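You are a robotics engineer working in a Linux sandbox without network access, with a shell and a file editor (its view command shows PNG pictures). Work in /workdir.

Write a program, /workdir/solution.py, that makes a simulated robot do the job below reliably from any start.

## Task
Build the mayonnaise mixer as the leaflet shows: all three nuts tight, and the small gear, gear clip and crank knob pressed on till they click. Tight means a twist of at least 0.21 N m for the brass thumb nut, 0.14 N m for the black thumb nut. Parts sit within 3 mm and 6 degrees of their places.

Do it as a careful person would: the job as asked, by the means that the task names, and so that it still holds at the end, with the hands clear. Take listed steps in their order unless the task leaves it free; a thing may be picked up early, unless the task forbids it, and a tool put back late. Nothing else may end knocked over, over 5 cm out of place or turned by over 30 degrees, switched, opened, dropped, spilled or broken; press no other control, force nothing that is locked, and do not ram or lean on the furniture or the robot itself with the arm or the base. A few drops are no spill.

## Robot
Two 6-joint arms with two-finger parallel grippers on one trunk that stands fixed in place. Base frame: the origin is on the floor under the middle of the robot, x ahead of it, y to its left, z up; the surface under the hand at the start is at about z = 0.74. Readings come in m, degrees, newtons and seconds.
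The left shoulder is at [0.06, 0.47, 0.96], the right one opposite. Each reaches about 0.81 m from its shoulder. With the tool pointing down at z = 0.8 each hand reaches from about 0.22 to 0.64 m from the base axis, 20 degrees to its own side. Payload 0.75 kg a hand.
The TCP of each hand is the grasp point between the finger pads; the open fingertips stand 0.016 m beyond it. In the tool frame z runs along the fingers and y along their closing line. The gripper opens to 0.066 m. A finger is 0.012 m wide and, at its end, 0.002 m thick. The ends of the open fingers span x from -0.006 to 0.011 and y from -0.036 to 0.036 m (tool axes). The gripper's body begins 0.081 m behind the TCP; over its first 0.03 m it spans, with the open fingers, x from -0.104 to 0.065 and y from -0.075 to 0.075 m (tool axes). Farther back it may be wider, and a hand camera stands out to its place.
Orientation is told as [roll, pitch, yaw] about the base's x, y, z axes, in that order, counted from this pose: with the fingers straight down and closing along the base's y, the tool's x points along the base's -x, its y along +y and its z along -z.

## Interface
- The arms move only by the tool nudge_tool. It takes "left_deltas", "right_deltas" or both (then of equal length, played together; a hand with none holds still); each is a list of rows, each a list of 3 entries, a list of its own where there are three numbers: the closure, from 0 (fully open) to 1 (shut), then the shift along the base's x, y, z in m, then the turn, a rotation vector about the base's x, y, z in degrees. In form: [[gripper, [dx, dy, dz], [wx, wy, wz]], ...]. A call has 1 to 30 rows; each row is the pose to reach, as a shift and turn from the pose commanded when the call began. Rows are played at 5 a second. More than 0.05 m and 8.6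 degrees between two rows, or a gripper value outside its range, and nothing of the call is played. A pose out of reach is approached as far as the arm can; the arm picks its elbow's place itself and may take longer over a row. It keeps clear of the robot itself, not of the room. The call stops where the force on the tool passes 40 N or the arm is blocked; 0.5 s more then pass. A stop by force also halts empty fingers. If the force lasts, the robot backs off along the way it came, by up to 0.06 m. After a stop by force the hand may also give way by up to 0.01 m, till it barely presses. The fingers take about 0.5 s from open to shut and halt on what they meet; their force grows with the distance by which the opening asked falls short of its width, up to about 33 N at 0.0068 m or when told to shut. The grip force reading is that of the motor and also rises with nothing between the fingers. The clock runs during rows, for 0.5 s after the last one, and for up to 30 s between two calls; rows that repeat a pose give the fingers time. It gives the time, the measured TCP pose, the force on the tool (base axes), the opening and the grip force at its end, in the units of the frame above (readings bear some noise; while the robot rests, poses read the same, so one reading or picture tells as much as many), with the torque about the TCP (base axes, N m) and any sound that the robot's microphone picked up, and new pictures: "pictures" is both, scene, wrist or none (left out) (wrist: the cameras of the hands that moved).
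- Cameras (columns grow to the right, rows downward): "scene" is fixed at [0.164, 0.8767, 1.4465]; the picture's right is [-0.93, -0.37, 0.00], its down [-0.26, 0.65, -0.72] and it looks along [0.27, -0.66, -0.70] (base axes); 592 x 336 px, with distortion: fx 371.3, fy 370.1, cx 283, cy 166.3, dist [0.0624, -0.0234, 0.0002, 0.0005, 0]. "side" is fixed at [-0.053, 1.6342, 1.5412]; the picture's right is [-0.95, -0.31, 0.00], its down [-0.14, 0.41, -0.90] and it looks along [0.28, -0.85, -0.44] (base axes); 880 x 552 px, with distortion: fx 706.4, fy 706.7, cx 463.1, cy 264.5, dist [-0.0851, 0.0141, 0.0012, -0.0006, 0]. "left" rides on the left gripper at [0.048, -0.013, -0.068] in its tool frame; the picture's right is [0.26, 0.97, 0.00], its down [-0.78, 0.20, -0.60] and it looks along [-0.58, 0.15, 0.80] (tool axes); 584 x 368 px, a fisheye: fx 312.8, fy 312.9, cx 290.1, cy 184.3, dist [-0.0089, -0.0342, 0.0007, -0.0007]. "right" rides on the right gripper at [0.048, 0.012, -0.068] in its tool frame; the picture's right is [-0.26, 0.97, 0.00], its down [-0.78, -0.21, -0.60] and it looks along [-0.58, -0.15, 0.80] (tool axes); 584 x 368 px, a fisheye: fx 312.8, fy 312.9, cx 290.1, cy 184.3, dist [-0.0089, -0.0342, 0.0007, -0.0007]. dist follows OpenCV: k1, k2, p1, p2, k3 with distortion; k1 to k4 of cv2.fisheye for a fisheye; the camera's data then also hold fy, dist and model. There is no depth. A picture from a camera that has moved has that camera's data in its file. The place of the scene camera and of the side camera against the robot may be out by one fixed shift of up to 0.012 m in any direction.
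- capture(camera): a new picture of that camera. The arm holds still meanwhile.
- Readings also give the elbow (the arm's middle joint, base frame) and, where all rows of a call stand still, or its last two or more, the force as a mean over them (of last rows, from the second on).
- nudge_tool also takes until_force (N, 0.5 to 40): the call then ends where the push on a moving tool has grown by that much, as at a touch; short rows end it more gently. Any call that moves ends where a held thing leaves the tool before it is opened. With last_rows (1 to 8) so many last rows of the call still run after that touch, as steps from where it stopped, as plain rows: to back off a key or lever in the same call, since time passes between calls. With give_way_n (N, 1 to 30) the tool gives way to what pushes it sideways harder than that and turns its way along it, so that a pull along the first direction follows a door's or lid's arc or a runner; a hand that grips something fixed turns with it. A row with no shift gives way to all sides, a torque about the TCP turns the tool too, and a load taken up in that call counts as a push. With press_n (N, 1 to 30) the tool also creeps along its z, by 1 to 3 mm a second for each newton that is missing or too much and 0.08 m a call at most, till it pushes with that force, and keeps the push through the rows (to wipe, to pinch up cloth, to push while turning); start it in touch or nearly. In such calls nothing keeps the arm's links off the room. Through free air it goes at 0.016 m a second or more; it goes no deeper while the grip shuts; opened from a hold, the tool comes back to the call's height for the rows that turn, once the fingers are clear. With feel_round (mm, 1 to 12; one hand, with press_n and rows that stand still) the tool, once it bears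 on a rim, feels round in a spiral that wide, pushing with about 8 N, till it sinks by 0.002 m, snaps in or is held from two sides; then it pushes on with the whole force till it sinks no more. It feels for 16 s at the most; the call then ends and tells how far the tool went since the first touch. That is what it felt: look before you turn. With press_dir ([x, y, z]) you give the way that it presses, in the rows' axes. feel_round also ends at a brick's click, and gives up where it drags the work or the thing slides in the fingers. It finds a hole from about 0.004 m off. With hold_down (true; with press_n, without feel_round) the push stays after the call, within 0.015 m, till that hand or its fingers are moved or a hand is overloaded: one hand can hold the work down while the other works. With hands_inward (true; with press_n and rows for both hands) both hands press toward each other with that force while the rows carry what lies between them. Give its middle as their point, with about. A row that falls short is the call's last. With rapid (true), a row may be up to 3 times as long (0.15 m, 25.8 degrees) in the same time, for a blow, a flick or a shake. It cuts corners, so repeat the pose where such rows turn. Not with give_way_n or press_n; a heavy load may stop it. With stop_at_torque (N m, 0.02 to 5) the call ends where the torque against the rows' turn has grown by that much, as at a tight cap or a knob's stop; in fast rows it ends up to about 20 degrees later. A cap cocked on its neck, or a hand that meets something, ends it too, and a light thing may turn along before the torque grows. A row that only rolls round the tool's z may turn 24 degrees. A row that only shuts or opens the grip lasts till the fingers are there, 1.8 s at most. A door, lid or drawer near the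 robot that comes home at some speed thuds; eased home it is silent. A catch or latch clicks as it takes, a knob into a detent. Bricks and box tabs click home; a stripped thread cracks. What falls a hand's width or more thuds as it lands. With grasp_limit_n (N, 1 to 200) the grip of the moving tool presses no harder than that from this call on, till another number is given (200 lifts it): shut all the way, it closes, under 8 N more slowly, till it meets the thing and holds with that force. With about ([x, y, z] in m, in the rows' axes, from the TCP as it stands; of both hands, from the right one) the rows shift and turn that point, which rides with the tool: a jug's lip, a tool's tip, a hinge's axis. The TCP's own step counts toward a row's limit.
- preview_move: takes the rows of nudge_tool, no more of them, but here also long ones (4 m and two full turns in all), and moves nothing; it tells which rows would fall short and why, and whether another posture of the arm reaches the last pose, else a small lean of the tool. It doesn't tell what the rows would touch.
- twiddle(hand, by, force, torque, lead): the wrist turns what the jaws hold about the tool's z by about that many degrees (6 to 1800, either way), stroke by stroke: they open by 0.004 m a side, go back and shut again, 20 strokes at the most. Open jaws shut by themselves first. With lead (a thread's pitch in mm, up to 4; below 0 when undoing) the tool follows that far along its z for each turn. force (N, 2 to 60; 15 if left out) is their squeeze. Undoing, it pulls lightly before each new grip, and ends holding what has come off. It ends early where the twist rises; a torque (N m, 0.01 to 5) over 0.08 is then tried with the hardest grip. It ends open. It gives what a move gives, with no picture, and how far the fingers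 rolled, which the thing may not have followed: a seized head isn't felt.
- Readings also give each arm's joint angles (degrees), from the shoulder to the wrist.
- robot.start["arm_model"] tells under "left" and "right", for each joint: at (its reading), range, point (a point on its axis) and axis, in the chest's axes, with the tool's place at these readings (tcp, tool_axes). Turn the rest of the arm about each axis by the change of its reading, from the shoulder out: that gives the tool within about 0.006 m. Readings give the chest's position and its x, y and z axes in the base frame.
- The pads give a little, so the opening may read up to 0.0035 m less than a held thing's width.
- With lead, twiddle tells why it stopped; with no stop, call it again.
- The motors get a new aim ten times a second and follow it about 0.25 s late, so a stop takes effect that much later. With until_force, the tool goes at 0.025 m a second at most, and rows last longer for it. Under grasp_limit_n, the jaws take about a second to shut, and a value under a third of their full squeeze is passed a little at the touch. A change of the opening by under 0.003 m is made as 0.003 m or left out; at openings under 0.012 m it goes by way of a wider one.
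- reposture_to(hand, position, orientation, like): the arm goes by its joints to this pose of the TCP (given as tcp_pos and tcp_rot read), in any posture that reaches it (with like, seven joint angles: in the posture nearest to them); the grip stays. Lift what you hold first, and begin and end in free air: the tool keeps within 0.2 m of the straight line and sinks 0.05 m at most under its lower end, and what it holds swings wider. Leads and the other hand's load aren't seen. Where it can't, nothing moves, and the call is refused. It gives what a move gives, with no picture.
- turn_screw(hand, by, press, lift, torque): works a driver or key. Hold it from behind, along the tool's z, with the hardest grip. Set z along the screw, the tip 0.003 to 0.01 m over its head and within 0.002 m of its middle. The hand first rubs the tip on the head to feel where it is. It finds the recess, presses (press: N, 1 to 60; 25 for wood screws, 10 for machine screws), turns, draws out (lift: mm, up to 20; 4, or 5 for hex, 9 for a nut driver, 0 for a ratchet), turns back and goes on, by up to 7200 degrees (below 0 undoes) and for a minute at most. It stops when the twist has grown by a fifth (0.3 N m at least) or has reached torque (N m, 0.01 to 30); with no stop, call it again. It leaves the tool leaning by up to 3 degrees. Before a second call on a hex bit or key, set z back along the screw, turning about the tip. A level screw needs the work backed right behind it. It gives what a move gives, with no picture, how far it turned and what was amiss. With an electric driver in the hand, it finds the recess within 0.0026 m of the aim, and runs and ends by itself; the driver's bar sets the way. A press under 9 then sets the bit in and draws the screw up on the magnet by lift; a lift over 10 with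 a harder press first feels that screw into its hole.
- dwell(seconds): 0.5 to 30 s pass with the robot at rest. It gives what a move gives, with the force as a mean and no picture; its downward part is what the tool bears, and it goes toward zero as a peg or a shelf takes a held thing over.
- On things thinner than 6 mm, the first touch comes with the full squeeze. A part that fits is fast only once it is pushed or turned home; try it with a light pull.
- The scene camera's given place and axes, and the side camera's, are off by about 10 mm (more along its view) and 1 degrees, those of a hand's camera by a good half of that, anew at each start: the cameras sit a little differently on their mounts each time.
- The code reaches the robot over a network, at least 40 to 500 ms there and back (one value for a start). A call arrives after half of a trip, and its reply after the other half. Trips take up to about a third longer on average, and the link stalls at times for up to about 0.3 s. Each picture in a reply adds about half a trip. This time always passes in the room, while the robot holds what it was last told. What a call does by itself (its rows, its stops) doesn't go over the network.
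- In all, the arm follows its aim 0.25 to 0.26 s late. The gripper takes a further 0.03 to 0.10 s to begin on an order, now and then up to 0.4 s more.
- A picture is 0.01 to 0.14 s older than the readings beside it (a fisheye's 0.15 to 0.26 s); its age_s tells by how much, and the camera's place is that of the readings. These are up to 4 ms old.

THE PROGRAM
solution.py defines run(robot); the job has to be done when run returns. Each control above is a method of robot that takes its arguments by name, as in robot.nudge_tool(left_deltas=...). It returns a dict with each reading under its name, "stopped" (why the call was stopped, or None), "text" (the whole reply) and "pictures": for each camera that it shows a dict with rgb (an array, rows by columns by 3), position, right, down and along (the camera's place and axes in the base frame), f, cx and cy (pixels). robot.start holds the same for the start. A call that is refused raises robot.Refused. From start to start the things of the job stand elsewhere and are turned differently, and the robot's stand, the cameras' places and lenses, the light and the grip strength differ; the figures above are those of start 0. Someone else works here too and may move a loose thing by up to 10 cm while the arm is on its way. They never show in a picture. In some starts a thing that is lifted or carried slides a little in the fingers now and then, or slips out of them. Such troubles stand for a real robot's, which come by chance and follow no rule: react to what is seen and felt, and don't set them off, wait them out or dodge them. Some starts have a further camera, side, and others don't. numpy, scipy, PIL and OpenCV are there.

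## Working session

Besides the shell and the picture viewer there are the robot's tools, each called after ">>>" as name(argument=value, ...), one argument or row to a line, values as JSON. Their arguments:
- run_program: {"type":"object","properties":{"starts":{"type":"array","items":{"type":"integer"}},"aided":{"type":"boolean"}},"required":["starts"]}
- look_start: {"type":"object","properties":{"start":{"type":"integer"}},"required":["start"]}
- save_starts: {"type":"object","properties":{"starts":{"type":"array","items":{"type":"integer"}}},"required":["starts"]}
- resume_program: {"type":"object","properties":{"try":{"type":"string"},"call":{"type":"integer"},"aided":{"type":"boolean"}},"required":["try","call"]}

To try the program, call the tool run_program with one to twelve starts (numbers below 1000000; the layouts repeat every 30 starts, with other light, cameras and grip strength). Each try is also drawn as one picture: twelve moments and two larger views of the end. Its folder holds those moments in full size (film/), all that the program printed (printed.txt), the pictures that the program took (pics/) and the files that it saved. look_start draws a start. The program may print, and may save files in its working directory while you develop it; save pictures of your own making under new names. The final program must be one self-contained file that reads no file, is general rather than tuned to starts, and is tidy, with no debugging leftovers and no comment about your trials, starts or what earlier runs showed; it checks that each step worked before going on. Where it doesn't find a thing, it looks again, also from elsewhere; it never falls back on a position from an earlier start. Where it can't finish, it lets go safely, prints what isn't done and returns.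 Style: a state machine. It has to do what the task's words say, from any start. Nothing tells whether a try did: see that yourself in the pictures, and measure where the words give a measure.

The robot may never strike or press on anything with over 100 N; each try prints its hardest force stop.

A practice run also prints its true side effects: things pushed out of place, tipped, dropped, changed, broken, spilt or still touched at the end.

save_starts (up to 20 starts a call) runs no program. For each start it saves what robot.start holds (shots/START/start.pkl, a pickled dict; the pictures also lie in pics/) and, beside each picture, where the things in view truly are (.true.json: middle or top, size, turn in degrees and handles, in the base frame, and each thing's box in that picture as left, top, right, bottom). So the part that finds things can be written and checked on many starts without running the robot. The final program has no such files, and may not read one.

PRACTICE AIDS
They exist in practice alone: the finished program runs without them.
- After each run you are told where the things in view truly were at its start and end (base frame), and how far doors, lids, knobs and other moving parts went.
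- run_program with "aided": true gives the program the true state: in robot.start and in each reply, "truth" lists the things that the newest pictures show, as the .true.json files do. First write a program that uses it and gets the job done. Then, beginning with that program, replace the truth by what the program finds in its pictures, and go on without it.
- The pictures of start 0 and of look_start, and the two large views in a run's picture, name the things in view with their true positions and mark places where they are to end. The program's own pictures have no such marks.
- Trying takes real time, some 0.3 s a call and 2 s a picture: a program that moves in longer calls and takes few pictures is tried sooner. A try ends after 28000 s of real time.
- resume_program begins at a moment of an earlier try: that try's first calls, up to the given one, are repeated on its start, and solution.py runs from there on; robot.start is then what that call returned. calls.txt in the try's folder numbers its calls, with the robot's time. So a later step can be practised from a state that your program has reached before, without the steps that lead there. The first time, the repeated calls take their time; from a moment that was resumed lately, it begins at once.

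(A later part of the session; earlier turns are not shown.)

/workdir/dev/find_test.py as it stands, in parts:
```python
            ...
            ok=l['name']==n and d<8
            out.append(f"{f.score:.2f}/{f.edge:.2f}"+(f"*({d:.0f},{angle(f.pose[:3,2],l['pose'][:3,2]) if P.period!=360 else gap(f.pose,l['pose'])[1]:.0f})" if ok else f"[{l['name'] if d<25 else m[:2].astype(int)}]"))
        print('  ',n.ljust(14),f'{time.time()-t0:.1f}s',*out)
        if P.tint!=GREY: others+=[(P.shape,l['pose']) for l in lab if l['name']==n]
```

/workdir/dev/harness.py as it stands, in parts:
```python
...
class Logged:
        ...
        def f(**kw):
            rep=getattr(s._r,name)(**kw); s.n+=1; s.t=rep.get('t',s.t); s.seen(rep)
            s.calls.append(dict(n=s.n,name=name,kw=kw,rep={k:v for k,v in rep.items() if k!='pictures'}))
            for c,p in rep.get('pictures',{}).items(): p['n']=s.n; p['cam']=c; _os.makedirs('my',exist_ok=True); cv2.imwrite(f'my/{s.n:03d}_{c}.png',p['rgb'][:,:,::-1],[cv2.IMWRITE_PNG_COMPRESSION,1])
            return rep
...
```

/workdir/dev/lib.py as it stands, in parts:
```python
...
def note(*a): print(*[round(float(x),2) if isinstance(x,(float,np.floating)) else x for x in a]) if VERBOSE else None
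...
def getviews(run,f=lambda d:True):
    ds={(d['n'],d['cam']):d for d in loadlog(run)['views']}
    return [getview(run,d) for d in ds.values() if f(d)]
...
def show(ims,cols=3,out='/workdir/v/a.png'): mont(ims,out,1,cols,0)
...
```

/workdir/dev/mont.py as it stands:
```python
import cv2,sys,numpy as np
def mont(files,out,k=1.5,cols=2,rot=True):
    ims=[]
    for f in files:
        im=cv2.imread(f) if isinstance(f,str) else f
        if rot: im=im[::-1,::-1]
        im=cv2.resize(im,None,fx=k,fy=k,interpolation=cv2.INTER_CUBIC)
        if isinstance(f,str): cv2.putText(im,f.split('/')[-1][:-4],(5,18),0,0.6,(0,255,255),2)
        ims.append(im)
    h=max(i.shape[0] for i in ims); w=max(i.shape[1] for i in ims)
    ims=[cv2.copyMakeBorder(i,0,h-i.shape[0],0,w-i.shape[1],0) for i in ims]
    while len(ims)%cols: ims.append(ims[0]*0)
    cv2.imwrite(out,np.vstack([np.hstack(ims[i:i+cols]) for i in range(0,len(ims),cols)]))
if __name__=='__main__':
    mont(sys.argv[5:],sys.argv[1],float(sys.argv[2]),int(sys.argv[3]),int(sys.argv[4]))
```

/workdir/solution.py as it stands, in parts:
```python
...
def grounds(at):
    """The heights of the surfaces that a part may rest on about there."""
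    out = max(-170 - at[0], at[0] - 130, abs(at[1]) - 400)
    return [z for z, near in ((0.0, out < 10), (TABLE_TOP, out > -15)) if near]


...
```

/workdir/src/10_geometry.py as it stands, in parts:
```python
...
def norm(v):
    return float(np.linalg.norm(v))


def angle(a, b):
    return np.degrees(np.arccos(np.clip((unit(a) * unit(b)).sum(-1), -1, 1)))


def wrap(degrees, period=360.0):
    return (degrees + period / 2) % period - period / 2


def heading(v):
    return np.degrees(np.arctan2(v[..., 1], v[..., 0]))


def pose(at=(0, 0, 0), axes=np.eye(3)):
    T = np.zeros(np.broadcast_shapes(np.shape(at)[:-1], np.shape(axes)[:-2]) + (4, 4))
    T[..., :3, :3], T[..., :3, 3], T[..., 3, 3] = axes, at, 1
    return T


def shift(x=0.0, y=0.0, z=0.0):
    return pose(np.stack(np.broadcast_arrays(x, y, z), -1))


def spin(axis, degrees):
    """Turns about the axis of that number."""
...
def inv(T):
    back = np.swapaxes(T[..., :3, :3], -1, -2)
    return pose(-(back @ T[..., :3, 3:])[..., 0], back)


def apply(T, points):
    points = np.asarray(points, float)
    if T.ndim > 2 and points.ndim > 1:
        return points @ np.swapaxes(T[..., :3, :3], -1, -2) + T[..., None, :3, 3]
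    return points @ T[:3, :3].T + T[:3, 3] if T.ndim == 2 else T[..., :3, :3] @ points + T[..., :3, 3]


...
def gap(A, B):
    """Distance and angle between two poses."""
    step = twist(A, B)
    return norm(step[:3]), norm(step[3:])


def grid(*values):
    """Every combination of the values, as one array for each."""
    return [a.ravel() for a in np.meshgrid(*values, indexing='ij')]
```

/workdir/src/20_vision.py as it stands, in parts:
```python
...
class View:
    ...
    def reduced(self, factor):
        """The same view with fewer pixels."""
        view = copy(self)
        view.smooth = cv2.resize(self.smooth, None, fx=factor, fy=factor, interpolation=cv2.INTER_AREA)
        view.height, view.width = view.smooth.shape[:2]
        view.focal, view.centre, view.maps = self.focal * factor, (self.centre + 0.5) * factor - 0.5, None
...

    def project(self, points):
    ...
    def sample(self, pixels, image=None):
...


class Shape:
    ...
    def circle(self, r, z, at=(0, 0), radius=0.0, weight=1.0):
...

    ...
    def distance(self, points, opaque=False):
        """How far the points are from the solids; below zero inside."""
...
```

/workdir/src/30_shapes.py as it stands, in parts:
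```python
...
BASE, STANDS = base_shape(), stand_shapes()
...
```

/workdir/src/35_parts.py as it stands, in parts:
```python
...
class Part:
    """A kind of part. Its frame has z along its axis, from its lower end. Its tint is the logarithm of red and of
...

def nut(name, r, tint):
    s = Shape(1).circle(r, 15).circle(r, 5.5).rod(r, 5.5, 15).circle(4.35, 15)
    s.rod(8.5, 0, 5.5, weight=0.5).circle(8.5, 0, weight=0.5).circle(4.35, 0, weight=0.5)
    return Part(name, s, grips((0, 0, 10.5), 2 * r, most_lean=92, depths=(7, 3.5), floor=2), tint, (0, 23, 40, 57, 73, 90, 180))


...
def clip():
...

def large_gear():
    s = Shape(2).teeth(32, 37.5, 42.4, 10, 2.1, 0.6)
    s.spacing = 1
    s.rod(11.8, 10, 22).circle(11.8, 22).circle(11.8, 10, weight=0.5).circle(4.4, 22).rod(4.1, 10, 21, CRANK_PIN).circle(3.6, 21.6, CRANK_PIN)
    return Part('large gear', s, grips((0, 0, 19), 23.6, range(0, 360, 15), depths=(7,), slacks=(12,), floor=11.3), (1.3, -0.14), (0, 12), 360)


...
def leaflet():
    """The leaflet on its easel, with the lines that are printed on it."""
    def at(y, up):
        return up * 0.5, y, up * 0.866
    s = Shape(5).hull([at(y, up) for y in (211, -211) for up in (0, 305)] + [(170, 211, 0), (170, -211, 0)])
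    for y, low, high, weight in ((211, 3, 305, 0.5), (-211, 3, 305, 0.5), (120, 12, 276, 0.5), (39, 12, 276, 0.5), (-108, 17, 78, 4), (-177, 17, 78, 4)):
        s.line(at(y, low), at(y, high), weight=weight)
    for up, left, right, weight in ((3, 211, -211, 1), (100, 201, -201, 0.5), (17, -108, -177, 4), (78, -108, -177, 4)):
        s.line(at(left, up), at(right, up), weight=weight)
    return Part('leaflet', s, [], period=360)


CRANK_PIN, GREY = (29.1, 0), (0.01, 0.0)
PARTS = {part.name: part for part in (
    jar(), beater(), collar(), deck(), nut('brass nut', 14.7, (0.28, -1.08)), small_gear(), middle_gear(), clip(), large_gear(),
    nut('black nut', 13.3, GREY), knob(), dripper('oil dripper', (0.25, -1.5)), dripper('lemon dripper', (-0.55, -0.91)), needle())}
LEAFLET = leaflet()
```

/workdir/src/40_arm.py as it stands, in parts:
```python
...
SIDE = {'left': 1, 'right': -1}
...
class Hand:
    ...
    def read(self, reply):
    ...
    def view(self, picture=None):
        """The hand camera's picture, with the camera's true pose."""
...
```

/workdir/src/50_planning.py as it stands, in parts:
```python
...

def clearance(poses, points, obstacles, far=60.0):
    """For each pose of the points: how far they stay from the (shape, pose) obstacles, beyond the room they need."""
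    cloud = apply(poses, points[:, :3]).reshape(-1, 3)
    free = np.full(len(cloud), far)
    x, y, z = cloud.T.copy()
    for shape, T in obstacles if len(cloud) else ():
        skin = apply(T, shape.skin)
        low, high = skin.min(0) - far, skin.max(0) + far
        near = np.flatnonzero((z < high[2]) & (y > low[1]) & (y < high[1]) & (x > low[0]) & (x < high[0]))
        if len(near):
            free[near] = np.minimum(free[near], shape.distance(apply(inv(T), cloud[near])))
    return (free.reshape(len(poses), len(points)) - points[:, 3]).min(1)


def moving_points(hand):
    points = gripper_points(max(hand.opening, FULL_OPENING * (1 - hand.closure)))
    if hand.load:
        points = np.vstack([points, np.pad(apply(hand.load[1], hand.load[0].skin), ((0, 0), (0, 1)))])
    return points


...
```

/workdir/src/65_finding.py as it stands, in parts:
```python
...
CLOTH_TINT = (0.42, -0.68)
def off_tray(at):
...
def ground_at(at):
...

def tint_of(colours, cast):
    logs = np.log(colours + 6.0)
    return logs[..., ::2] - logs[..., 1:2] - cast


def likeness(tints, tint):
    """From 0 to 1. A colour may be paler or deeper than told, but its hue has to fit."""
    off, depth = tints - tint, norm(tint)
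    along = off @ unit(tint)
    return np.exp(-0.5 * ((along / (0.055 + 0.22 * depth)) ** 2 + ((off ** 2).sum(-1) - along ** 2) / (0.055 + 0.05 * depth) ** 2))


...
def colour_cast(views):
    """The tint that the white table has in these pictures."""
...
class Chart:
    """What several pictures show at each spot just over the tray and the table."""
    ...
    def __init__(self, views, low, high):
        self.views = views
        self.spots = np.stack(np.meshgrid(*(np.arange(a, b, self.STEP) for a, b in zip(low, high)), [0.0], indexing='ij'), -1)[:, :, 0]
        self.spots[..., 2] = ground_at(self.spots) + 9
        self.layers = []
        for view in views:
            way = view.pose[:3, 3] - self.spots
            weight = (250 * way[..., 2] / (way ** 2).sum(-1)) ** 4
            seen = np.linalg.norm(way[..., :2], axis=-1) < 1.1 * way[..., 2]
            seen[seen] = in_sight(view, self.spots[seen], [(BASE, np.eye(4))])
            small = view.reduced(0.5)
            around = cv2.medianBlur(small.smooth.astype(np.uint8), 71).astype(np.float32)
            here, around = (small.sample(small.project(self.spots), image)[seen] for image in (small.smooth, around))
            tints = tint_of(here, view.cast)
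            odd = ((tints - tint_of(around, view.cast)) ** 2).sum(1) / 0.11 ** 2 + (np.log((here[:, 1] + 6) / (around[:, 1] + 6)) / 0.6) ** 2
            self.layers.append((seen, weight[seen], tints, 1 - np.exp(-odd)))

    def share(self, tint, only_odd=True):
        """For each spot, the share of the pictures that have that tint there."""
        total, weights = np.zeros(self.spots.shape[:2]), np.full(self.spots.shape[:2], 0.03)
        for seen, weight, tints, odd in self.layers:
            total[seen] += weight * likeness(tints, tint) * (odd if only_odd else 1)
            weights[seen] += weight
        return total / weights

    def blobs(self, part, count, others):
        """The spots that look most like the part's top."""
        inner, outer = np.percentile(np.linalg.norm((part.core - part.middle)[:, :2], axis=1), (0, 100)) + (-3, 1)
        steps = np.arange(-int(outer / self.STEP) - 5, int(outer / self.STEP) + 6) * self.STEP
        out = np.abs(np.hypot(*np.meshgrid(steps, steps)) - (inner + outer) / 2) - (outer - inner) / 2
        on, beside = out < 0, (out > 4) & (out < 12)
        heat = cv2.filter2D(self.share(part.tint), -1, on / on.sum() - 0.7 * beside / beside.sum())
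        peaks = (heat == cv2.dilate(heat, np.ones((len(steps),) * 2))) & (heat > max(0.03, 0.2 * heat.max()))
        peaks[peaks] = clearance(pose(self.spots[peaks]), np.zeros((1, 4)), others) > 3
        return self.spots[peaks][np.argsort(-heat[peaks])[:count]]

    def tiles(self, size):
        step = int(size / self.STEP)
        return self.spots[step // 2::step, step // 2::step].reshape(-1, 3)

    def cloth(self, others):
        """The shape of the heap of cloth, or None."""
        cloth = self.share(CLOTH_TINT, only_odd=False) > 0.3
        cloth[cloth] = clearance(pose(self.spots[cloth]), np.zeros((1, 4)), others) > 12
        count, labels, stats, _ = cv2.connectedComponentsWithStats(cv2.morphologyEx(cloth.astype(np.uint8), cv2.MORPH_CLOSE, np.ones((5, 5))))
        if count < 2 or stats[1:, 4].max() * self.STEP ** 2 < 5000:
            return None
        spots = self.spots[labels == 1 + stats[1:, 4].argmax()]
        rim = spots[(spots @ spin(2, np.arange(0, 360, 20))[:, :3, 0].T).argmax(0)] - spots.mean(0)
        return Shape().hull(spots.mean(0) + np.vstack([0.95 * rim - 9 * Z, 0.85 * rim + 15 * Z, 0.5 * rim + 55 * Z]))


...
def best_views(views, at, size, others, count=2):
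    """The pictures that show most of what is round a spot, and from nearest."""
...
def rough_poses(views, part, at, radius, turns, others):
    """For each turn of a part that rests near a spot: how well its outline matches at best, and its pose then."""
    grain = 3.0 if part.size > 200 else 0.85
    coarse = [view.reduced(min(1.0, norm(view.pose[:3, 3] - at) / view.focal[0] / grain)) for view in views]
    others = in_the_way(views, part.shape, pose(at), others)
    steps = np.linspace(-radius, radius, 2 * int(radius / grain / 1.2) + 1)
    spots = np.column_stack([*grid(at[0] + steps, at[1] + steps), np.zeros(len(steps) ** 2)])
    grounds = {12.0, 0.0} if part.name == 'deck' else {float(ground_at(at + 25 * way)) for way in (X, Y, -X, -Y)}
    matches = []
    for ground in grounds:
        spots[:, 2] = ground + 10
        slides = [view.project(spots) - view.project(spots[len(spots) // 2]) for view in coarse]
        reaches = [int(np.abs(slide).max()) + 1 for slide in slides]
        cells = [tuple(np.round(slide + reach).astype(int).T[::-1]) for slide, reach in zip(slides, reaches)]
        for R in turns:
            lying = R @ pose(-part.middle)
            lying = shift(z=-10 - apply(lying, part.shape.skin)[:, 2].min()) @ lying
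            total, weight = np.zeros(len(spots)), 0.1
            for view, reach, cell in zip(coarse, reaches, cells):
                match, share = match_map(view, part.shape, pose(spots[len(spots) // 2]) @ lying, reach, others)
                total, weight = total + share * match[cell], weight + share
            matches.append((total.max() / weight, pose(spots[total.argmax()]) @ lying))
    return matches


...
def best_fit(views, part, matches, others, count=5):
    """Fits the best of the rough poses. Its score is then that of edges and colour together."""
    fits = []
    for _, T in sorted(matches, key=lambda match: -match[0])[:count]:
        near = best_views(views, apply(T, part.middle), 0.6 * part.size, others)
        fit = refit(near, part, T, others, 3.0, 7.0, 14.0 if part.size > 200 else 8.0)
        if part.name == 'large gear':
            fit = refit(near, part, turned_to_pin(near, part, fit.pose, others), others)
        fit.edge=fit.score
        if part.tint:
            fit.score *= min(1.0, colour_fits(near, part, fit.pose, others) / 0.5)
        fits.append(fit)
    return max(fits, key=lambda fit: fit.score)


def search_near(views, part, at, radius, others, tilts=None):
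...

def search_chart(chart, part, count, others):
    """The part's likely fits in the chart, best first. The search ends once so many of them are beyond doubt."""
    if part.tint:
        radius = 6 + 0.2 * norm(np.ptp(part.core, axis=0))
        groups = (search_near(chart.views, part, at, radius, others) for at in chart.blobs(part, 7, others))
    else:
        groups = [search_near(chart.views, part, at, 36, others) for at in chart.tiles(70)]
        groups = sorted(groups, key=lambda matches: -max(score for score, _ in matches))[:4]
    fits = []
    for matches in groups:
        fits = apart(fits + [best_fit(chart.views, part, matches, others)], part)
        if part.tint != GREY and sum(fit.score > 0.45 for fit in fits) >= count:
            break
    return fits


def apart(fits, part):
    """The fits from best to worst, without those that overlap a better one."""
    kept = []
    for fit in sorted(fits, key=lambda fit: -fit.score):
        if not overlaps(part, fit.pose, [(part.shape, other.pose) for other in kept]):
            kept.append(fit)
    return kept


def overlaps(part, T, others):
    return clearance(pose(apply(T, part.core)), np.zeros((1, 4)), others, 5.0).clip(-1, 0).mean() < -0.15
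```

```bash
cd /workdir && python3 - <<'E'
p='src/65_finding.py'; s=open(p).read()
a=s.index("    def blobs("); b=s.index("    def cloth(")
s=s[:a]+'''    def blobs(self, part, count, others):
        """The spots that look most like the part's top, with how clearly they do. Shadows are grey too, so a
        grey spot has to stand out on all sides."""
        inner, outer = (np.linalg.norm((points - part.middle)[:, :2], axis=1) for points in (part.core, part.shape.skin))
        inner, outer = inner.min() - 3, outer.max()
        steps = np.arange(-int(outer / self.STEP) - 5, int(outer / self.STEP) + 6) * self.STEP
        offsets = np.stack(np.meshgrid(steps, steps), -1)
        out = np.abs(np.linalg.norm(offsets, axis=-1) - (inner + outer) / 2) - (outer - inner) / 2
        sectors = [(out > 4) & (out < 12) & (np.abs(wrap(heading(offsets) - way)) < 25) for way in range(0, 360, 30)]
        share = self.share(part.tint or GREY)
        on, *beside = (cv2.filter2D(share, -1, area / area.sum()) for area in [out < 0] + sectors)
        heat = on - 0.7 * (np.max(beside, 0) if part.tint == GREY else np.mean(beside, 0))
        heat[clearance(pose(self.spots.reshape(-1, 3)), np.zeros((1, 4)), others, 5.0).reshape(heat.shape) < 2] = 0
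        peaks = (heat == cv2.dilate(heat, np.ones((len(steps) * 2 // 3,) * 2))) & (heat > 0.02)
        return sorted(zip(heat[peaks], self.spots[peaks]), key=lambda blob: -blob[0])[:count]

'''+s[b:]
s=s.replace("""        spots[:, 2] = ground + 10
""","""        spots[:, 2] = ground + level
""").replace("shift(z=-10 - apply","shift(z=-level - apply").replace("    matches = []\n    for ground in grounds:","    level = np.mean([apply(R, part.shape.edges[:, :3])[:, 2].mean() - apply(R, part.shape.skin)[:, 2].min() for R in turns[::5]])\n    matches = []\n    for ground in grounds:")
s=s.replace("(0.055 + 0.22 * depth)","(0.055 + 0.3 * depth)").replace("(0.055 + 0.05 * depth)","(0.055 + 0.07 * depth)")
a=s.index("def search_chart"); b=s.index("def apart(")
s=s[:a]+'''def search_chart(chart, part, count, others):
    """The part's likely fits in the chart, best first. The search ends once so many of them are beyond doubt."""
    fits = []
    for heat, at in chart.blobs(part, 8, [pair for pair in others if pair[0] not in STANDS]):
        matches = search_near(chart.views, part, at, min(8 + 0.2 * part.size, 45), others)
        if part.size > 140:
            matches = search_near(chart.views, part, apply(max(matches, key=lambda match: match[0])[1], part.middle), 10, others)
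        fit = best_fit(chart.views, part, matches, others)
        fit.heat=heat
        fits = apart(fits + [fit], part)
        if part.tint != GREY and sum(fit.score > 0.45 for fit in fits) >= count:
            break
    return fits


'''+s[b:]
open(p,'w').write(s)
p='src/35_parts.py'; s=open(p).read()
s=s.replace("def nut(name, r, tint):","def nut(name, r, tint, tilts):").replace("tint, (0, 23, 40, 57, 73, 90, 180))","tint, tilts)")
s=s.replace("(0.28, -1.08))","(0.28, -1.08), (0, 23, 40, 57, 73, 90))").replace("13.3, GREY)","13.3, GREY, (0,))")
s=s.replace("(1.3, -0.14)","(1.2, -0.13)")
open(p,'w').write(s)
p='dev/find_test.py'; s=open(p).read()
s=s.replace("{f.edge:.2f}\"","{f.edge:.2f}/{f.heat:.2f}\"")
s=s.replace("        if P.tint!=GREY: others+=","        if n=='collar':\n            c=chart.cloth(others+[(P.shape,fits[0].pose)]); print('   cloth',c and (c.skin.min(0),c.skin.max(0))); others+=[(c,np.eye(4))]*bool(c)\n        if P.tint!=GREY: others+=")
s=s.replace("        print('  ',n.ljust(14)","        cnt=sum(l['name']==n for l in lab)\n        if P.tint==GREY or ''.join(out[:cnt]).count('*')<cnt or fits[cnt-1].score<.45 or time.time()-t0>4: print('  ',n.ljust(14)")
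open(p,'w').write(s)
E
export OMP_NUM_THREADS=1 OPENBLAS_NUM_THREADS=1; python3 dev/find_test.py 018_start3{0,3,1} > /tmp/a.txt 2>&1 & python3 dev/find_test.py 018_start3{5,2,4} > /tmp/b.txt 2>&1; wait; cat /tmp/a.txt /tmp/b.txt
```

```text
018_start30 chart 1.1s
   cloth (array([-85.04, 527.55, -12.  ]), array([100.21, 712.8 ,  52.  ]))
   beater         5.0s 0.15/0.15/0.61[[-169 -223]] 0.08/0.08/0.61[[-178 -169]] 0.07/0.07/0.48[[-167  174]] 0.07/0.07/0.46[[-170  240]] 0.07/0.07/0.47[[-161  397]]
   small gear     11.0s 0.66/0.66/0.55*(1,1) 0.53/0.53/0.28[[-205   37]] 0.47/0.47/0.28[[-210 -341]] 0.35/0.51/0.28[[-167 -154]] 0.22/0.22/0.33[brass nut]
   black nut      1.3s 0.63/0.63/0.74*(7,5) 0.34/0.34/0.30[[-59 607]] 0.25/0.25/0.64[small gear] 0.24/0.24/0.32[[ 73 228]] 0.17/0.17/0.34[[  52 -412]]
   needle         7.1s 0.70/0.70/0.44*(3,2) 0.43/0.43/0.75[clip] 0.28/0.28/0.61[small gear] 0.26/0.26/0.30[[-87 669]] 0.19/0.19/0.72[black nut]
   clip           1.1s 0.80/0.80/0.64*(0,2) 0.51/0.51/0.41[needle] 0.41/0.41/0.65[small gear] 0.30/0.30/0.29[[-47 577]] 0.28/0.28/0.77[black nut]
018_start33 chart 1.0s
   cloth (array([-82.5 , 525.12, -12.  ]), array([105.12, 712.75,  52.  ]))
   beater         4.9s 0.20/0.20/0.46[[150 346]] 0.18/0.18/0.42[[ 211 -292]] 0.15/0.15/0.48[[-222   -2]] 0.10/0.10/0.49[[-224  -70]] 0.09/0.09/0.50[[-193 -116]]
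   small gear     9.6s 0.73/0.73/0.45*(1,2) 0.66/0.66/0.29[[-210 -335]] 0.56/0.56/0.28[[-202 -222]] 0.39/0.39/0.29[[-70 602]] 0.36/0.36/0.30[[ 199 -336]]
   black nut      1.2s 0.72/0.72/0.70*(4,7) 0.63/0.63/0.31[[-41 582]] 0.28/0.28/0.41[[143 364]] 0.23/0.23/0.52[small gear] 0.21/0.21/0.31[[ 197 -311]]
   needle         8.0s 0.55/0.55/0.74[clip] 0.48/0.48/0.39[[163 428]] 0.30/0.30/0.60[[-116    1]] 0.29/0.29/0.51[small gear] 0.23/0.23/0.32[[136 352]]
   clip           1.2s 0.81/0.81/0.67*(1,2) 0.46/0.46/0.54[small gear] 0.29/0.29/0.67[black nut] 0.21/0.21/0.34[[139 358]] 0.12/0.12/0.31[[ 204 -351]]
018_start31 chart 1.0s
   cloth (array([-85.12, 527.55, -12.  ]), array([100.13, 712.8 ,  52.  ]))
   knob           0.5s 0.61/0.61/0.54[knob]
   jar            2.1s 0.14/0.14/0.52[[-165  160]] 0.09/0.09/0.26[[ 64 602]] 0.09/0.09/0.25[[-35 405]] 0.08/0.08/0.52[brass nut] 0.07/0.07/0.53[[-222  278]]
   beater         5.1s 0.19/0.19/0.50[[-174  173]] 0.08/0.08/0.56[[-159 -145]] 0.08/0.08/0.57[[-194  -75]] 0.07/0.07/0.52[[-159  404]] 0.07/0.07/0.49[[-179  263]]
   small gear     11.3s 0.71/0.71/0.56*(1,1) 0.62/0.62/0.28[[-210 -344]] 0.44/0.44/0.29[[-188  232]] 0.26/0.56/0.28[[-166  355]] 0.24/0.24/0.33[[137 355]]
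   black nut      1.3s 0.69/0.69/0.71*(6,10) 0.40/0.40/0.33[[143 365]] 0.29/0.29/0.65[small gear] 0.16/0.16/0.29[[-182  230]] 0.14/0.14/0.28[[141 301]]
   needle         8.7s 0.68/0.68/0.52*(1,2) 0.65/0.65/0.57*(2,4) 0.43/0.43/0.73[clip] 0.37/0.37/0.44[[132 356]] 0.28/0.28/0.62[small gear]
   clip           1.2s 0.81/0.81/0.62*(1,3) 0.53/0.53/0.49[needle] 0.40/0.40/0.44[needle] 0.40/0.40/0.65[small gear] 0.29/0.29/0.42[[136 369]]
018_start35 chart 1.0s
   cloth (array([-85.05, 527.58, -12.  ]), array([100.2 , 712.83,  52.  ]))
   middle gear    1.7s 0.43/0.43/0.59*(1,1)
   jar            1.8s 0.14/0.14/0.35[[-82 635]] 0.13/0.13/0.51[needle] 0.12/0.12/0.36[[-80 679]] 0.11/0.11/0.52[[-256  173]] 0.08/0.08/0.49[[-166   32]]
   beater         3.9s 0.19/0.19/0.50[[-85 616]] 0.15/0.15/0.51[[-226    5]] 0.14/0.14/0.53[[-217  163]] 0.07/0.07/0.49[[-183  637]] 0.06/0.06/0.48[[-176  407]]
   small gear     10.4s 0.28/0.28/0.29[needle] 0.26/0.56/0.29[[-165  382]] 0.25/0.25/0.31[[141 336]] 0.25/0.25/0.29[[-15 414]] 0.23/0.23/0.29[[-95 646]]
   black nut      1.3s 0.62/0.62/0.75[black nut] 0.41/0.41/0.32[[143 334]] 0.26/0.26/0.37[needle] 0.21/0.21/0.29[[-184  361]] 0.20/0.20/0.29[needle]
   needle         8.6s 0.65/0.65/0.63*(2,2) 0.39/0.39/0.73[clip] 0.37/0.37/0.36[[124 139]] 0.36/0.36/0.35[[136 278]] 0.28/0.28/0.38[[ 50 695]]
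   clip           1.2s 0.69/0.69/0.61*(1,2) 0.50/0.50/0.61[needle] 0.26/0.26/0.73[black nut] 0.25/0.25/0.32[[-49 576]] 0.19/0.19/0.37[[ 53 706]]
018_start32 chart 1.0s
   cloth (array([-85.08, 527.55, -12.  ]), array([100.17, 712.8 ,  52.  ]))
   beater         4.9s 0.09/0.09/0.49[[-185 -282]] 0.09/0.09/0.48[[-198   89]] 0.09/0.09/0.56[[-190  -34]] 0.09/0.09/0.60[[-179 -319]] 0.08/0.08/0.59[[-178 -124]]
   small gear     10.4s 0.68/0.68/0.30[[ 159 -109]] 0.66/0.66/0.60*(1,2) 0.52/0.52/0.31[[-69 598]] 0.26/0.26/0.36[[155 370]] 0.22/0.22/0.34[[134 319]]
   black nut      1.2s 0.64/0.64/0.68*(2,3) 0.35/0.35/0.33[[-46 581]] 0.23/0.23/0.35[[141 359]] 0.20/0.20/0.70[small gear] 0.19/0.19/0.36[[143 305]]
   needle         9.2s 0.67/0.67/0.62*(1,2) 0.38/0.38/0.75[clip] 0.33/0.45/0.36[[127 312]] 0.30/0.30/0.32[[-150  400]] 0.29/0.44/0.41[[128   3]]
   clip           1.2s 0.76/0.76/0.64*(1,2) 0.41/0.41/0.70[small gear] 0.39/0.39/0.55[needle] 0.35/0.35/0.34[[-48 580]] 0.33/0.33/0.63[black nut]
018_start34 chart 1.0s
   cloth (array([-85.03, 527.58, -12.  ]), array([102.59, 712.83,  52.  ]))
   jar            2.0s 0.11/0.11/0.50[[-221  178]] 0.11/0.11/0.50[needle] 0.07/0.07/0.52[needle] 0.06/0.06/0.49[[-167 -239]] 0.04/0.04/0.48[[-164  -26]]
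   beater         4.3s 0.14/0.14/0.47[[-81 632]] 0.11/0.11/0.46[[-241  -93]] 0.10/0.10/0.46[[-237  -10]] 0.09/0.09/0.47[[-206   84]] 0.07/0.07/0.49[[-175  217]]
   small gear     10.3s 0.54/0.54/0.28[[-204 -237]] 0.52/0.52/0.29[[-210  -28]] 0.48/0.48/0.28[[-212 -347]] 0.24/0.24/0.35[[139 349]] 0.21/0.21/0.28[[-82 619]]
   black nut      1.3s 0.64/0.64/0.69*(1,3) 0.30/0.30/0.36[[144 327]] 0.25/0.25/0.29[needle] 0.20/0.25/0.29[clip] 0.20/0.20/0.29[[145 281]]
   needle         9.6s 0.55/0.55/0.71[clip] 0.41/0.43/0.34[[128 290]] 0.29/0.29/0.32[[ 35 156]] 0.26/0.26/0.58[black nut] 0.25/0.25/0.35[[-21 404]]
   clip           1.2s 0.82/0.82/0.64*(2,2) 0.32/0.32/0.63[black nut] 0.28/0.28/0.34[[136 322]] 0.18/0.18/0.33[[141 284]] 0.16/0.16/0.32[[ 23 174]]
```

```bash
cd /workdir && cat > dev/t.py <<'E'
exec(open('/workdir/dev/lib.py').read())
ims=[]
for run in ('018_start30','018_start33','018_start34','018_start35'):
    vs=getviews(run,lambda d:d['tag']=='survey'); lab=pickle.load(open(f'runs/{run}/labels.pkl','rb'))
    for cam in SIDE:
        mine=[v for v in vs if v.d['cam']==cam]; c=colour_cast(mine)
        for v in mine: v.cast=c
    ch=Chart(vs,(-205,-580),(300,720)); s=ch.share(GREY)
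    im=cv2.cvtColor(cv2.resize((255*s[::-1,::-1]).astype(np.uint8),None,fx=1.6,fy=1.6),cv2.COLOR_GRAY2BGR)
    for l in lab:
        P=PARTS[l['name']]
        if P.tint in(None,GREY): m=apply(l['pose'],P.middle); cv2.circle(im,(int((720-m[1])*.64),int((300-m[0])*.64)),14,(0,0,255))
    ims.append(im)
show(ims,2)
E
python3 dev/t.py
```

```text
(no output)
```

View /workdir/v/a.png

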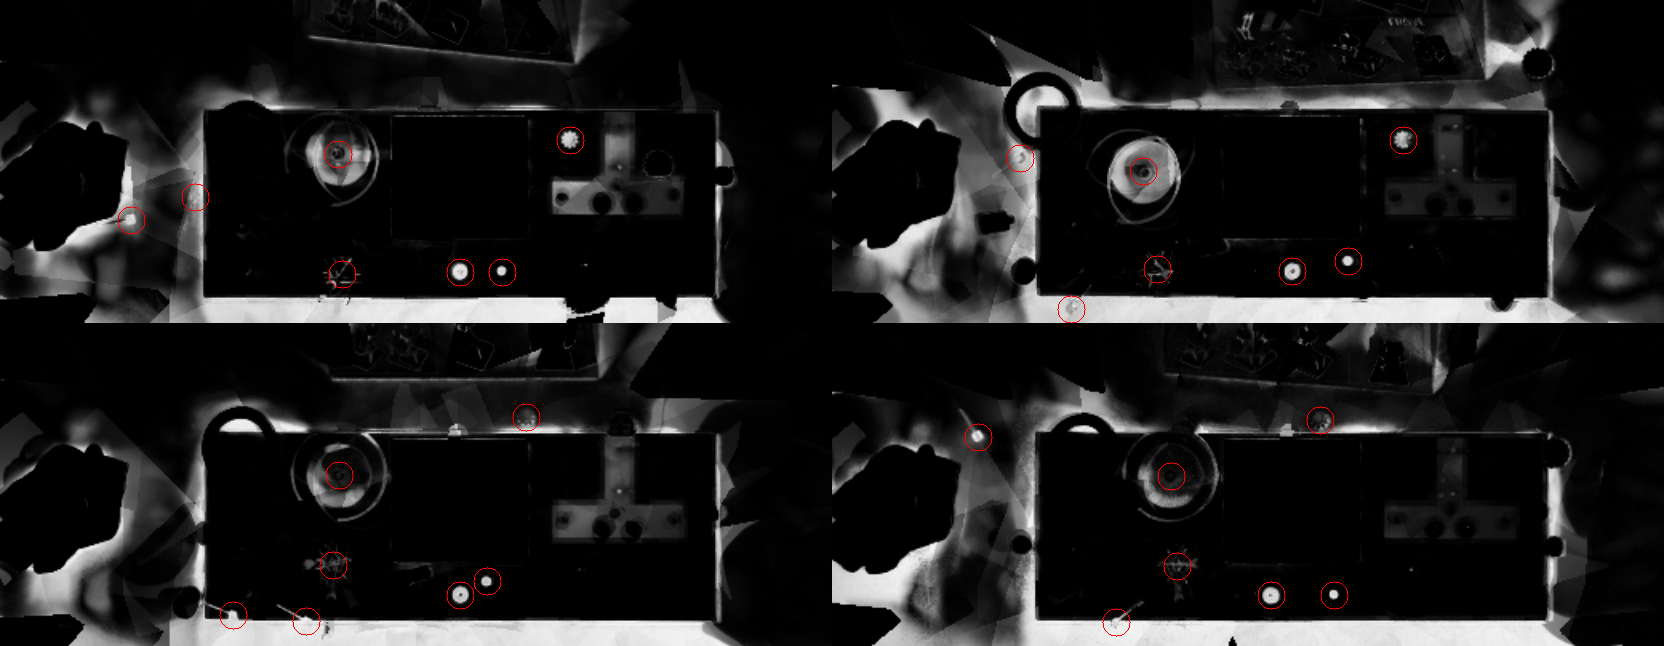

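```bash
cd /workdir && python3 - <<'E'
p='src/65_finding.py'; s=open(p).read()
a=s.index("            small = view.reduced(0.5)"); b=s.index("    def blobs(")
s=s[:a]+'''            small = view.reduced(0.5)
            around = cv2.morphologyEx(small.smooth, cv2.MORPH_CLOSE, cv2.getStructuringElement(cv2.MORPH_ELLIPSE, (17, 17)))
            here, around = (small.sample(small.project(self.spots), image)[seen] for image in (small.smooth, around))
            darker = np.log((around[:, 1] + 6) / (here[:, 1] + 6))
            on_tray = off_tray(self.spots - way * self.spots[..., 2:] / way[..., 2:])[seen] < -3
            self.layers.append((seen, weight[seen], tint_of(here, view.cast), np.maximum(1 - np.exp(-(darker / 0.55) ** 2), on_tray)))

    def share(self, tint):
        """For each spot, the share of the pictures that have that tint there. The bare table doesn't count as grey."""
        total, weights = np.zeros(self.spots.shape[:2]), np.full(self.spots.shape[:2], 0.03)
        for seen, weight, tints, not_table in self.layers:
            total[seen] += weight * likeness(tints, tint) * (not_table if norm(tint) < 0.2 else 1)
            weights[seen] += weight
        return total / weights

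'''+s[b:]
s=s.replace("self.share(CLOTH_TINT, only_odd=False)","self.share(CLOTH_TINT)").replace("on - 0.7 * (np.max","on - 0.8 * (np.max")
open(p,'w').write(s)
E
export OMP_NUM_THREADS=1 OPENBLAS_NUM_THREADS=1; python3 dev/find_test.py 018_start3{0,3,1} > /tmp/a.txt 2>&1 & python3 dev/find_test.py 018_start3{5,2,4} > /tmp/b.txt 2>&1; wait; cat /tmp/a.txt /tmp/b.txt | grep -v cloth | cut -c1-150
```

```text
018_start30 chart 1.2s
   beater         4.9s 0.22/0.22/0.12[[-79  10]] 0.19/0.19/0.37[[ 65 185]] 0.16/0.16/0.07[[-59 370]] 0.16/0.16/0.10[[   6 -316]] 0.16/0.16/0.08[[-55 5
   small gear     9.0s 0.66/0.66/0.58*(1,1) 0.34/0.34/0.26[needle] 0.30/0.36/0.26[jar] 0.28/0.28/0.30[needle] 0.24/0.29/0.22[clip]
   black nut      1.1s 0.63/0.63/0.73*(7,5) 0.31/0.31/0.33[needle] 0.25/0.25/0.67[small gear] 0.23/0.23/0.26[[ 73 227]] 0.19/0.19/0.36[needle]
   needle         7.7s 0.70/0.70/0.65*(3,2) 0.64/0.64/0.60*(2,1) 0.43/0.43/0.77[clip] 0.43/0.43/0.27[[-80 672]] 0.38/0.38/0.28[[ 206 -171]]
   clip           1.3s 0.80/0.80/0.65*(0,2) 0.52/0.52/0.59[needle] 0.51/0.51/0.62[needle] 0.41/0.41/0.62[small gear] 0.28/0.28/0.75[black nut]
018_start33 chart 1.1s
   beater         5.3s 0.22/0.22/0.12[[-78   6]] 0.21/0.21/0.11[[ 121 -278]] 0.18/0.18/0.10[[-159  325]] 0.14/0.14/0.07[[   1 -264]] 0.13/0.13/0.37[[ 
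   small gear     9.2s 0.72/0.72/0.49*(1,2) 0.30/0.30/0.31[needle] 0.29/0.29/0.23[needle] 0.28/0.28/0.22[jar] 0.26/0.30/0.26[clip]
   black nut      1.2s 0.72/0.72/0.74*(4,7) 0.29/0.29/0.35[needle] 0.25/0.25/0.27[needle] 0.23/0.23/0.55[small gear] 0.17/0.24/0.32[clip]
   needle         8.4s 0.73/0.73/0.43*(2,10) 0.68/0.68/0.46*(1,3) 0.55/0.55/0.74[clip] 0.52/0.52/0.36[[-77 671]] 0.50/0.50/0.35[[ 180 -293]]
   clip           1.2s 0.81/0.81/0.67*(1,2) 0.53/0.53/0.45[needle] 0.52/0.52/0.45[needle] 0.46/0.46/0.52[small gear] 0.40/0.42/0.28[[-77 666]]
018_start31 chart 1.1s
   knob           0.5s 0.61/0.61/0.48[knob]
   beater         5.1s 0.19/0.19/0.12[[-71 -17]] 0.17/0.17/0.12[[  27 -344]] 0.14/0.14/0.08[[  89 -273]] 0.13/0.13/0.17[[  39 -256]] 0.13/0.13/0.35[[ 
   small gear     9.5s 0.71/0.71/0.59*(1,1) 0.22/0.30/0.21[clip] 0.20/0.20/0.22[jar] 0.20/0.20/0.62[black nut] 0.19/0.22/0.16[needle]
   black nut      1.0s 0.69/0.69/0.74*(6,10) 0.29/0.29/0.67[small gear] 0.20/0.26/0.21[needle] 0.19/0.27/0.27[clip] 0.16/0.22/0.18[needle]
   needle         7.7s 0.68/0.68/0.50*(1,2) 0.65/0.65/0.56*(2,4) 0.43/0.43/0.75[clip] 0.28/0.28/0.57[small gear] 0.27/0.30/0.23[[127 210]]
   clip           1.1s 0.81/0.81/0.63*(1,3) 0.53/0.53/0.48[needle] 0.40/0.40/0.43[needle] 0.40/0.40/0.61[small gear] 0.24/0.24/0.62[black nut]
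018_start35 chart 1.2s
   middle gear    1.7s 0.43/0.43/0.58*(1,1)
   beater         4.3s 0.49/0.49/0.05*(1,0) 0.18/0.18/0.13[[-75  46]] 0.16/0.16/0.09[[ 122 -229]] 0.12/0.12/0.07[[ -15 -213]] 0.12/0.12/0.06[[-152  26
   small gear     9.7s 0.65/0.65/0.16*(1,1) 0.32/0.32/0.27[needle] 0.28/0.28/0.18[jar] 0.19/0.36/0.21[needle] 0.19/0.22/0.65[black nut]
   black nut      1.2s 0.62/0.62/0.77[black nut] 0.32/0.32/0.17[small gear] 0.28/0.28/0.23[needle] 0.24/0.24/0.35[needle] 0.23/0.31/0.26[clip]
   needle         8.3s 0.65/0.65/0.71*(2,2) 0.62/0.62/0.39*(5,3) 0.41/0.41/0.34[[ 196 -212]] 0.39/0.39/0.74[clip] 0.32/0.51/0.23[[-82 672]]
   clip           1.2s 0.69/0.69/0.62*(1,2) 0.50/0.50/0.67[needle] 0.50/0.50/0.40[needle] 0.26/0.26/0.71[black nut] 0.25/0.25/0.30[[ 207 -226]]
018_start32 chart 1.0s
   beater         5.2s 0.22/0.22/0.10[[-70 -19]] 0.19/0.19/0.07[[-30 396]] 0.18/0.18/0.06[[ 186 -153]] 0.17/0.17/0.25[[   0 -133]] 0.14/0.14/0.08[[ -2
   small gear     8.9s 0.66/0.66/0.62*(1,2) 0.29/0.30/0.22[clip] 0.29/0.30/0.23[jar] 0.23/0.23/0.16[[ 167 -167]] 0.23/0.29/0.21[needle]
   black nut      1.1s 0.64/0.64/0.71*(2,3) 0.31/0.32/0.23[needle] 0.25/0.25/0.17[[ 181 -149]] 0.20/0.20/0.72[small gear] 0.20/0.25/0.28[clip]
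   needle         7.6s 0.67/0.67/0.61*(1,2) 0.57/0.57/0.55*(1,6) 0.43/0.43/0.22[[-79 669]] 0.42/0.42/0.22[[ 173 -148]] 0.38/0.38/0.76[clip]
   clip           1.1s 0.76/0.76/0.65*(1,2) 0.41/0.41/0.67[small gear] 0.39/0.39/0.53[needle] 0.35/0.35/0.46[needle] 0.33/0.33/0.62[black nut]
018_start34 chart 1.0s
   beater         5.1s 0.59/0.59/0.07*(1,0) 0.24/0.24/0.15[[-67 -29]] 0.17/0.17/0.08[[-115  398]] 0.17/0.17/0.21[[   2 -139]] 0.13/0.13/0.18[[  96 -23
   small gear     9.5s 0.66/0.66/0.16*(0,1) 0.22/0.39/0.34[needle] 0.19/0.19/0.60[black nut] 0.19/0.26/0.25[clip] 0.18/0.18/0.24[jar]
   black nut      1.2s 0.64/0.64/0.72*(1,3) 0.31/0.31/0.17[small gear] 0.27/0.27/0.27[needle] 0.25/0.25/0.37[needle] 0.20/0.25/0.32[clip]
   needle         8.0s 0.66/0.66/0.68*(2,3) 0.61/0.61/0.50*(2,2) 0.54/0.54/0.75[clip] 0.48/0.48/0.25[[-79 672]] 0.42/0.42/0.21[[ 220 -209]]
   clip           1.1s 0.82/0.82/0.68*(2,2) 0.50/0.50/0.47[needle] 0.44/0.44/0.59[needle] 0.32/0.32/0.62[black nut] 0.28/0.42/0.20[[-82 668]]
```

```bash
cd /workdir && python3 - <<'E'
p='src/65_finding.py'; s=open(p).read()
s=s.replace("""        share = self.share(part.tint or GREY)
""","""        free = self.free(others)
        share = self.share(part.tint or GREY) * free
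""").replace("""        heat[clearance(pose(self.spots.reshape(-1, 3)), np.zeros((1, 4)), others, 5.0).reshape(heat.shape) < 2] = 0
        peaks = (heat == cv2.dilate(heat, np.ones((len(steps) * 2 // 3,) * 2))) & (heat > 0.02)
        return sorted(zip(heat[peaks], self.spots[peaks]), key=lambda blob: -blob[0])[:count]
""","""        peaks = (heat == cv2.dilate(heat, np.ones((len(steps) * 2 // 3,) * 2))) & (heat > max(0.01, 0.15 * heat.max()))
        return self.spots[peaks][np.argsort(-heat[peaks])[:count]]
""").replace("""        free = self.free(others)
        share = self.share(part.tint or GREY) * free
""","""        share = self.share(part.tint or GREY) * self.free(others)
""")
s=s.replace('''    def blobs(self, part, count, others):
        """The spots that look most like the part's top, with how clearly they do. Shadows are grey too, so a
        grey spot has to stand out on all sides."""''','''    def free(self, others, margin=4):
        """The spots that none of the (shape, pose) pairs covers."""
        spots = self.spots.reshape(-1, 3)
        return np.all([distances(spots + up * Z, others, margin + 1) > margin for up in (-5, 7)], 0).reshape(self.spots.shape[:2])

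    def blobs(self, part, count, others):
        """The spots that look most like the part's top. Shadows are grey too, so a grey spot has to stand out
        on all sides."""''')
s=s.replace("""        cloth = self.share(CLOTH_TINT) > 0.3
        cloth[cloth] = clearance(pose(self.spots[cloth]), np.zeros((1, 4)), others) > 12
""","""        cloth = (self.share(CLOTH_TINT) > 0.3) & self.free(others, 12)
""")
s=s.replace("""    return clearance(pose(apply(T, part.core)), np.zeros((1, 4)), others, 5.0).clip(-1, 0).mean() < -0.15""","""    return (distances(apply(T, part.core), others, 1.0) < -0.5).mean() > 0.15""")
s=s.replace("for heat, at in chart.blobs","for at in chart.blobs").replace("        fit.heat=heat\n","").replace("        fit.edge=fit.score\n","")
s=s.replace("""        fit = best_fit(chart.views, part, matches, others)
        fits = apart(fits + [fit], part)
""","""        fits = apart(fits + [best_fit(chart.views, part, matches, others)], part)
""")
s=s.replace("""    grounds = {12.0, 0.0} if part.name == 'deck' else {float(ground_at(at + 25 * way)) for way in (X, Y, -X, -Y)}
""","").replace("    for ground in grounds:\n","    for ground in grounds(part, at):\n")
s=s.replace('''def tint_of(''','''def grounds(part, at):
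    """The heights of the surfaces that the part may rest on about there. The deck has blocks under it."""
    return {float(ground_at(at + 25 * way)) for way in (X, Y, -X, -Y)} | ({12.0} if part.name == 'deck' else set())


def above_ground(part, T):
    """How far the part's lowest point is from the nearest surface that it may rest on."""
    return min((apply(T, part.shape.skin)[:, 2].min() - z for z in grounds(part, apply(T, part.middle))), key=abs)


def tint_of(''')
s=s.replace("""        if part.tint:
            fit.score *=""","""        fit.score *= np.exp(-(max(abs(above_ground(part, fit.pose)) - 3, 0) / 10) ** 2)
        if part.tint:
            fit.score *=""")
s+='''def find_leaflet(views):
    """The leaflet's pose, or None if it isn't behind the tray."""
    spots = np.column_stack(grid((195, 245, 295), np.arange(-300, 40, 50), [30]))
    matches = [match for at in spots for match in rough_poses(best_views(views, at, 100, ()), LEAFLET, at, 28, spin(2, np.arange(-20, 21, 4)), ())]
    fit = best_fit(views, LEAFLET, matches, ())
    note('leaflet', fit.score, fit.pose[:3, 3], heading(fit.pose[:3, 0]))
    return fit.pose if fit.score > 0.3 else None


'''
open(p,'w').write(s)
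p='src/35_parts.py'; s=open(p).read()
s=s.replace("    return Part('leaflet', s, [], period=360)","    board = Part('leaflet', s, [], period=360)\n    board.middle, board.size = np.array(at(-142, 48)), 180\n    return board")
open(p,'w').write(s)
p='src/50_planning.py'; s=open(p).read()
a=s.index("def clearance("); b=s.index("def moving_points")
s=s[:a]+'''def distances(points, obstacles, far):
    """How far each point is from the (shape, pose) obstacles, up to a limit."""
    free = np.full(len(points), float(far))
    x, y, z = points.T.copy()
    for shape, T in obstacles if len(points) else ():
        skin = apply(T, shape.skin)
        low, high = skin.min(0) - far, skin.max(0) + far
        near = np.flatnonzero((z < high[2]) & (y > low[1]) & (y < high[1]) & (x > low[0]) & (x < high[0]))
        if len(near):
            free[near] = np.minimum(free[near], shape.distance(apply(inv(T), points[near])))
    return free


def clearance(poses, points, obstacles, far=60.0):
    """For each pose of the points: how far they stay from the obstacles, beyond the room that they need."""
    free = distances(apply(poses, points[:, :3]).reshape(-1, 3), obstacles, far)
    return (free.reshape(len(poses), len(points)) - points[:, 3]).min(1)


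'''+s[b:]
open(p,'w').write(s)
E
cat > dev/find_test.py <<'E'
exec(open('/workdir/dev/lib.py').read())
ORDER=(('deck','large gear','collar','middle gear'),('lemon dripper','oil dripper','knob','brass nut'),('jar',),('small gear','black nut','needle','clip'),('beater',))
for run in sys.argv[1:]:
    lab=pickle.load(open(f'runs/{run}/labels.pkl','rb')); vs=getviews(run,lambda d:d['tag']=='survey')
    for cam in SIDE:
        mine=[v for v in vs if v.d['cam']==cam]; c=colour_cast(mine)
        for v in mine: v.cast=c
    t00=time.time(); chart=Chart(vs,(-205,-580),(300,720)); print(run)
    others=[(s,np.eye(4)) for s in (BASE,*STANDS)]
    T=find_leaflet(vs); others+=[(LEAFLET.shape,T)]*(T is not None)
    for gi,group in enumerate(ORDER):
      for n in group:
        P=PARTS[n]; t0=time.time(); cnt=sum(l['name']==n for l in lab); fits=search_chart(chart,P,cnt,others); out=[]
        for f in fits[:4]:
            m=apply(f.pose,P.middle); l=min(lab,key=lambda l:norm(apply(l['pose'],PARTS[l['name']].middle)-m)); d=norm(apply(l['pose'],PARTS[l['name']].middle)-m)
            ok=l['name']==n and d<8
            out.append(f"{f.score:.2f}"+(f"*({d:.0f},{angle(f.pose[:3,2],l['pose'][:3,2]) if P.period!=360 else gap(f.pose,l['pose'])[1]:.0f})" if ok else f"[{l['name'] if d<25 else m[:2].astype(int)}]"))
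        if ''.join(out[:cnt]).count('*')<cnt or fits[cnt-1].score<.45 or (len(fits)>cnt and fits[cnt].score>fits[cnt-1].score-.15): print('  ',n.ljust(14),f'{time.time()-t0:.1f}s',*out)
      others+=[(PARTS[l['name']].shape,l['pose']) for l in lab if l['name'] in group]
      if gi==0: c=chart.cloth(others); others+=[(c,np.eye(4))]*bool(c)
    print(f'   {time.time()-t00:.0f}s')
E
export OMP_NUM_THREADS=1 OPENBLAS_NUM_THREADS=1; python3 dev/find_test.py 018_start3{0,3,1} > /tmp/a.txt 2>&1 & python3 dev/find_test.py 018_start3{5,2,4} > /tmp/b.txt 2>&1; wait; cat /tmp/a.txt /tmp/b.txt | cut -c1-150
```

```text
018_start30
leaflet 0.89 [218.26  29.8   -8.25] -6.3
   31s
018_start33
leaflet 0.86 [162.99 -90.16 -10.37] 2.42
   needle         8.9s 0.73*(2,10) 0.68*(1,3) 0.55[clip] 0.36[brass nut]
   34s
018_start31
leaflet 0.47 [208.42 -24.59 -12.21] 5.75
   knob           0.5s 0.56[knob]
   needle         6.8s 0.68*(1,2) 0.65*(2,4) 0.58[[ 234 -227]] 0.43[clip]
   27s
018_start35
leaflet 0.84 [201.99  -7.59  -8.95] -4.04
   middle gear    1.6s 0.43*(1,1)
   black nut      1.2s 0.43[[ 202 -214]] 0.40[black nut] 0.32[small gear] 0.28[needle]
   needle         9.3s 0.66[[ 195 -211]] 0.65*(2,2) 0.60*(1,3) 0.36[clip]
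   38s
018_start32
leaflet 0.85 [206.74  55.86  -9.21] -11.65
   needle         8.6s 0.67*(1,2) 0.57[[ 172 -145]] 0.57*(1,6) 0.38[clip]
   31s
018_start34
leaflet 0.91 [213.65  -5.08 -12.9 ] 0.39
   needle         9.4s 0.66*(2,3) 0.61*(2,2) 0.54[clip] 0.43[[ 218 -207]]
   35s
```

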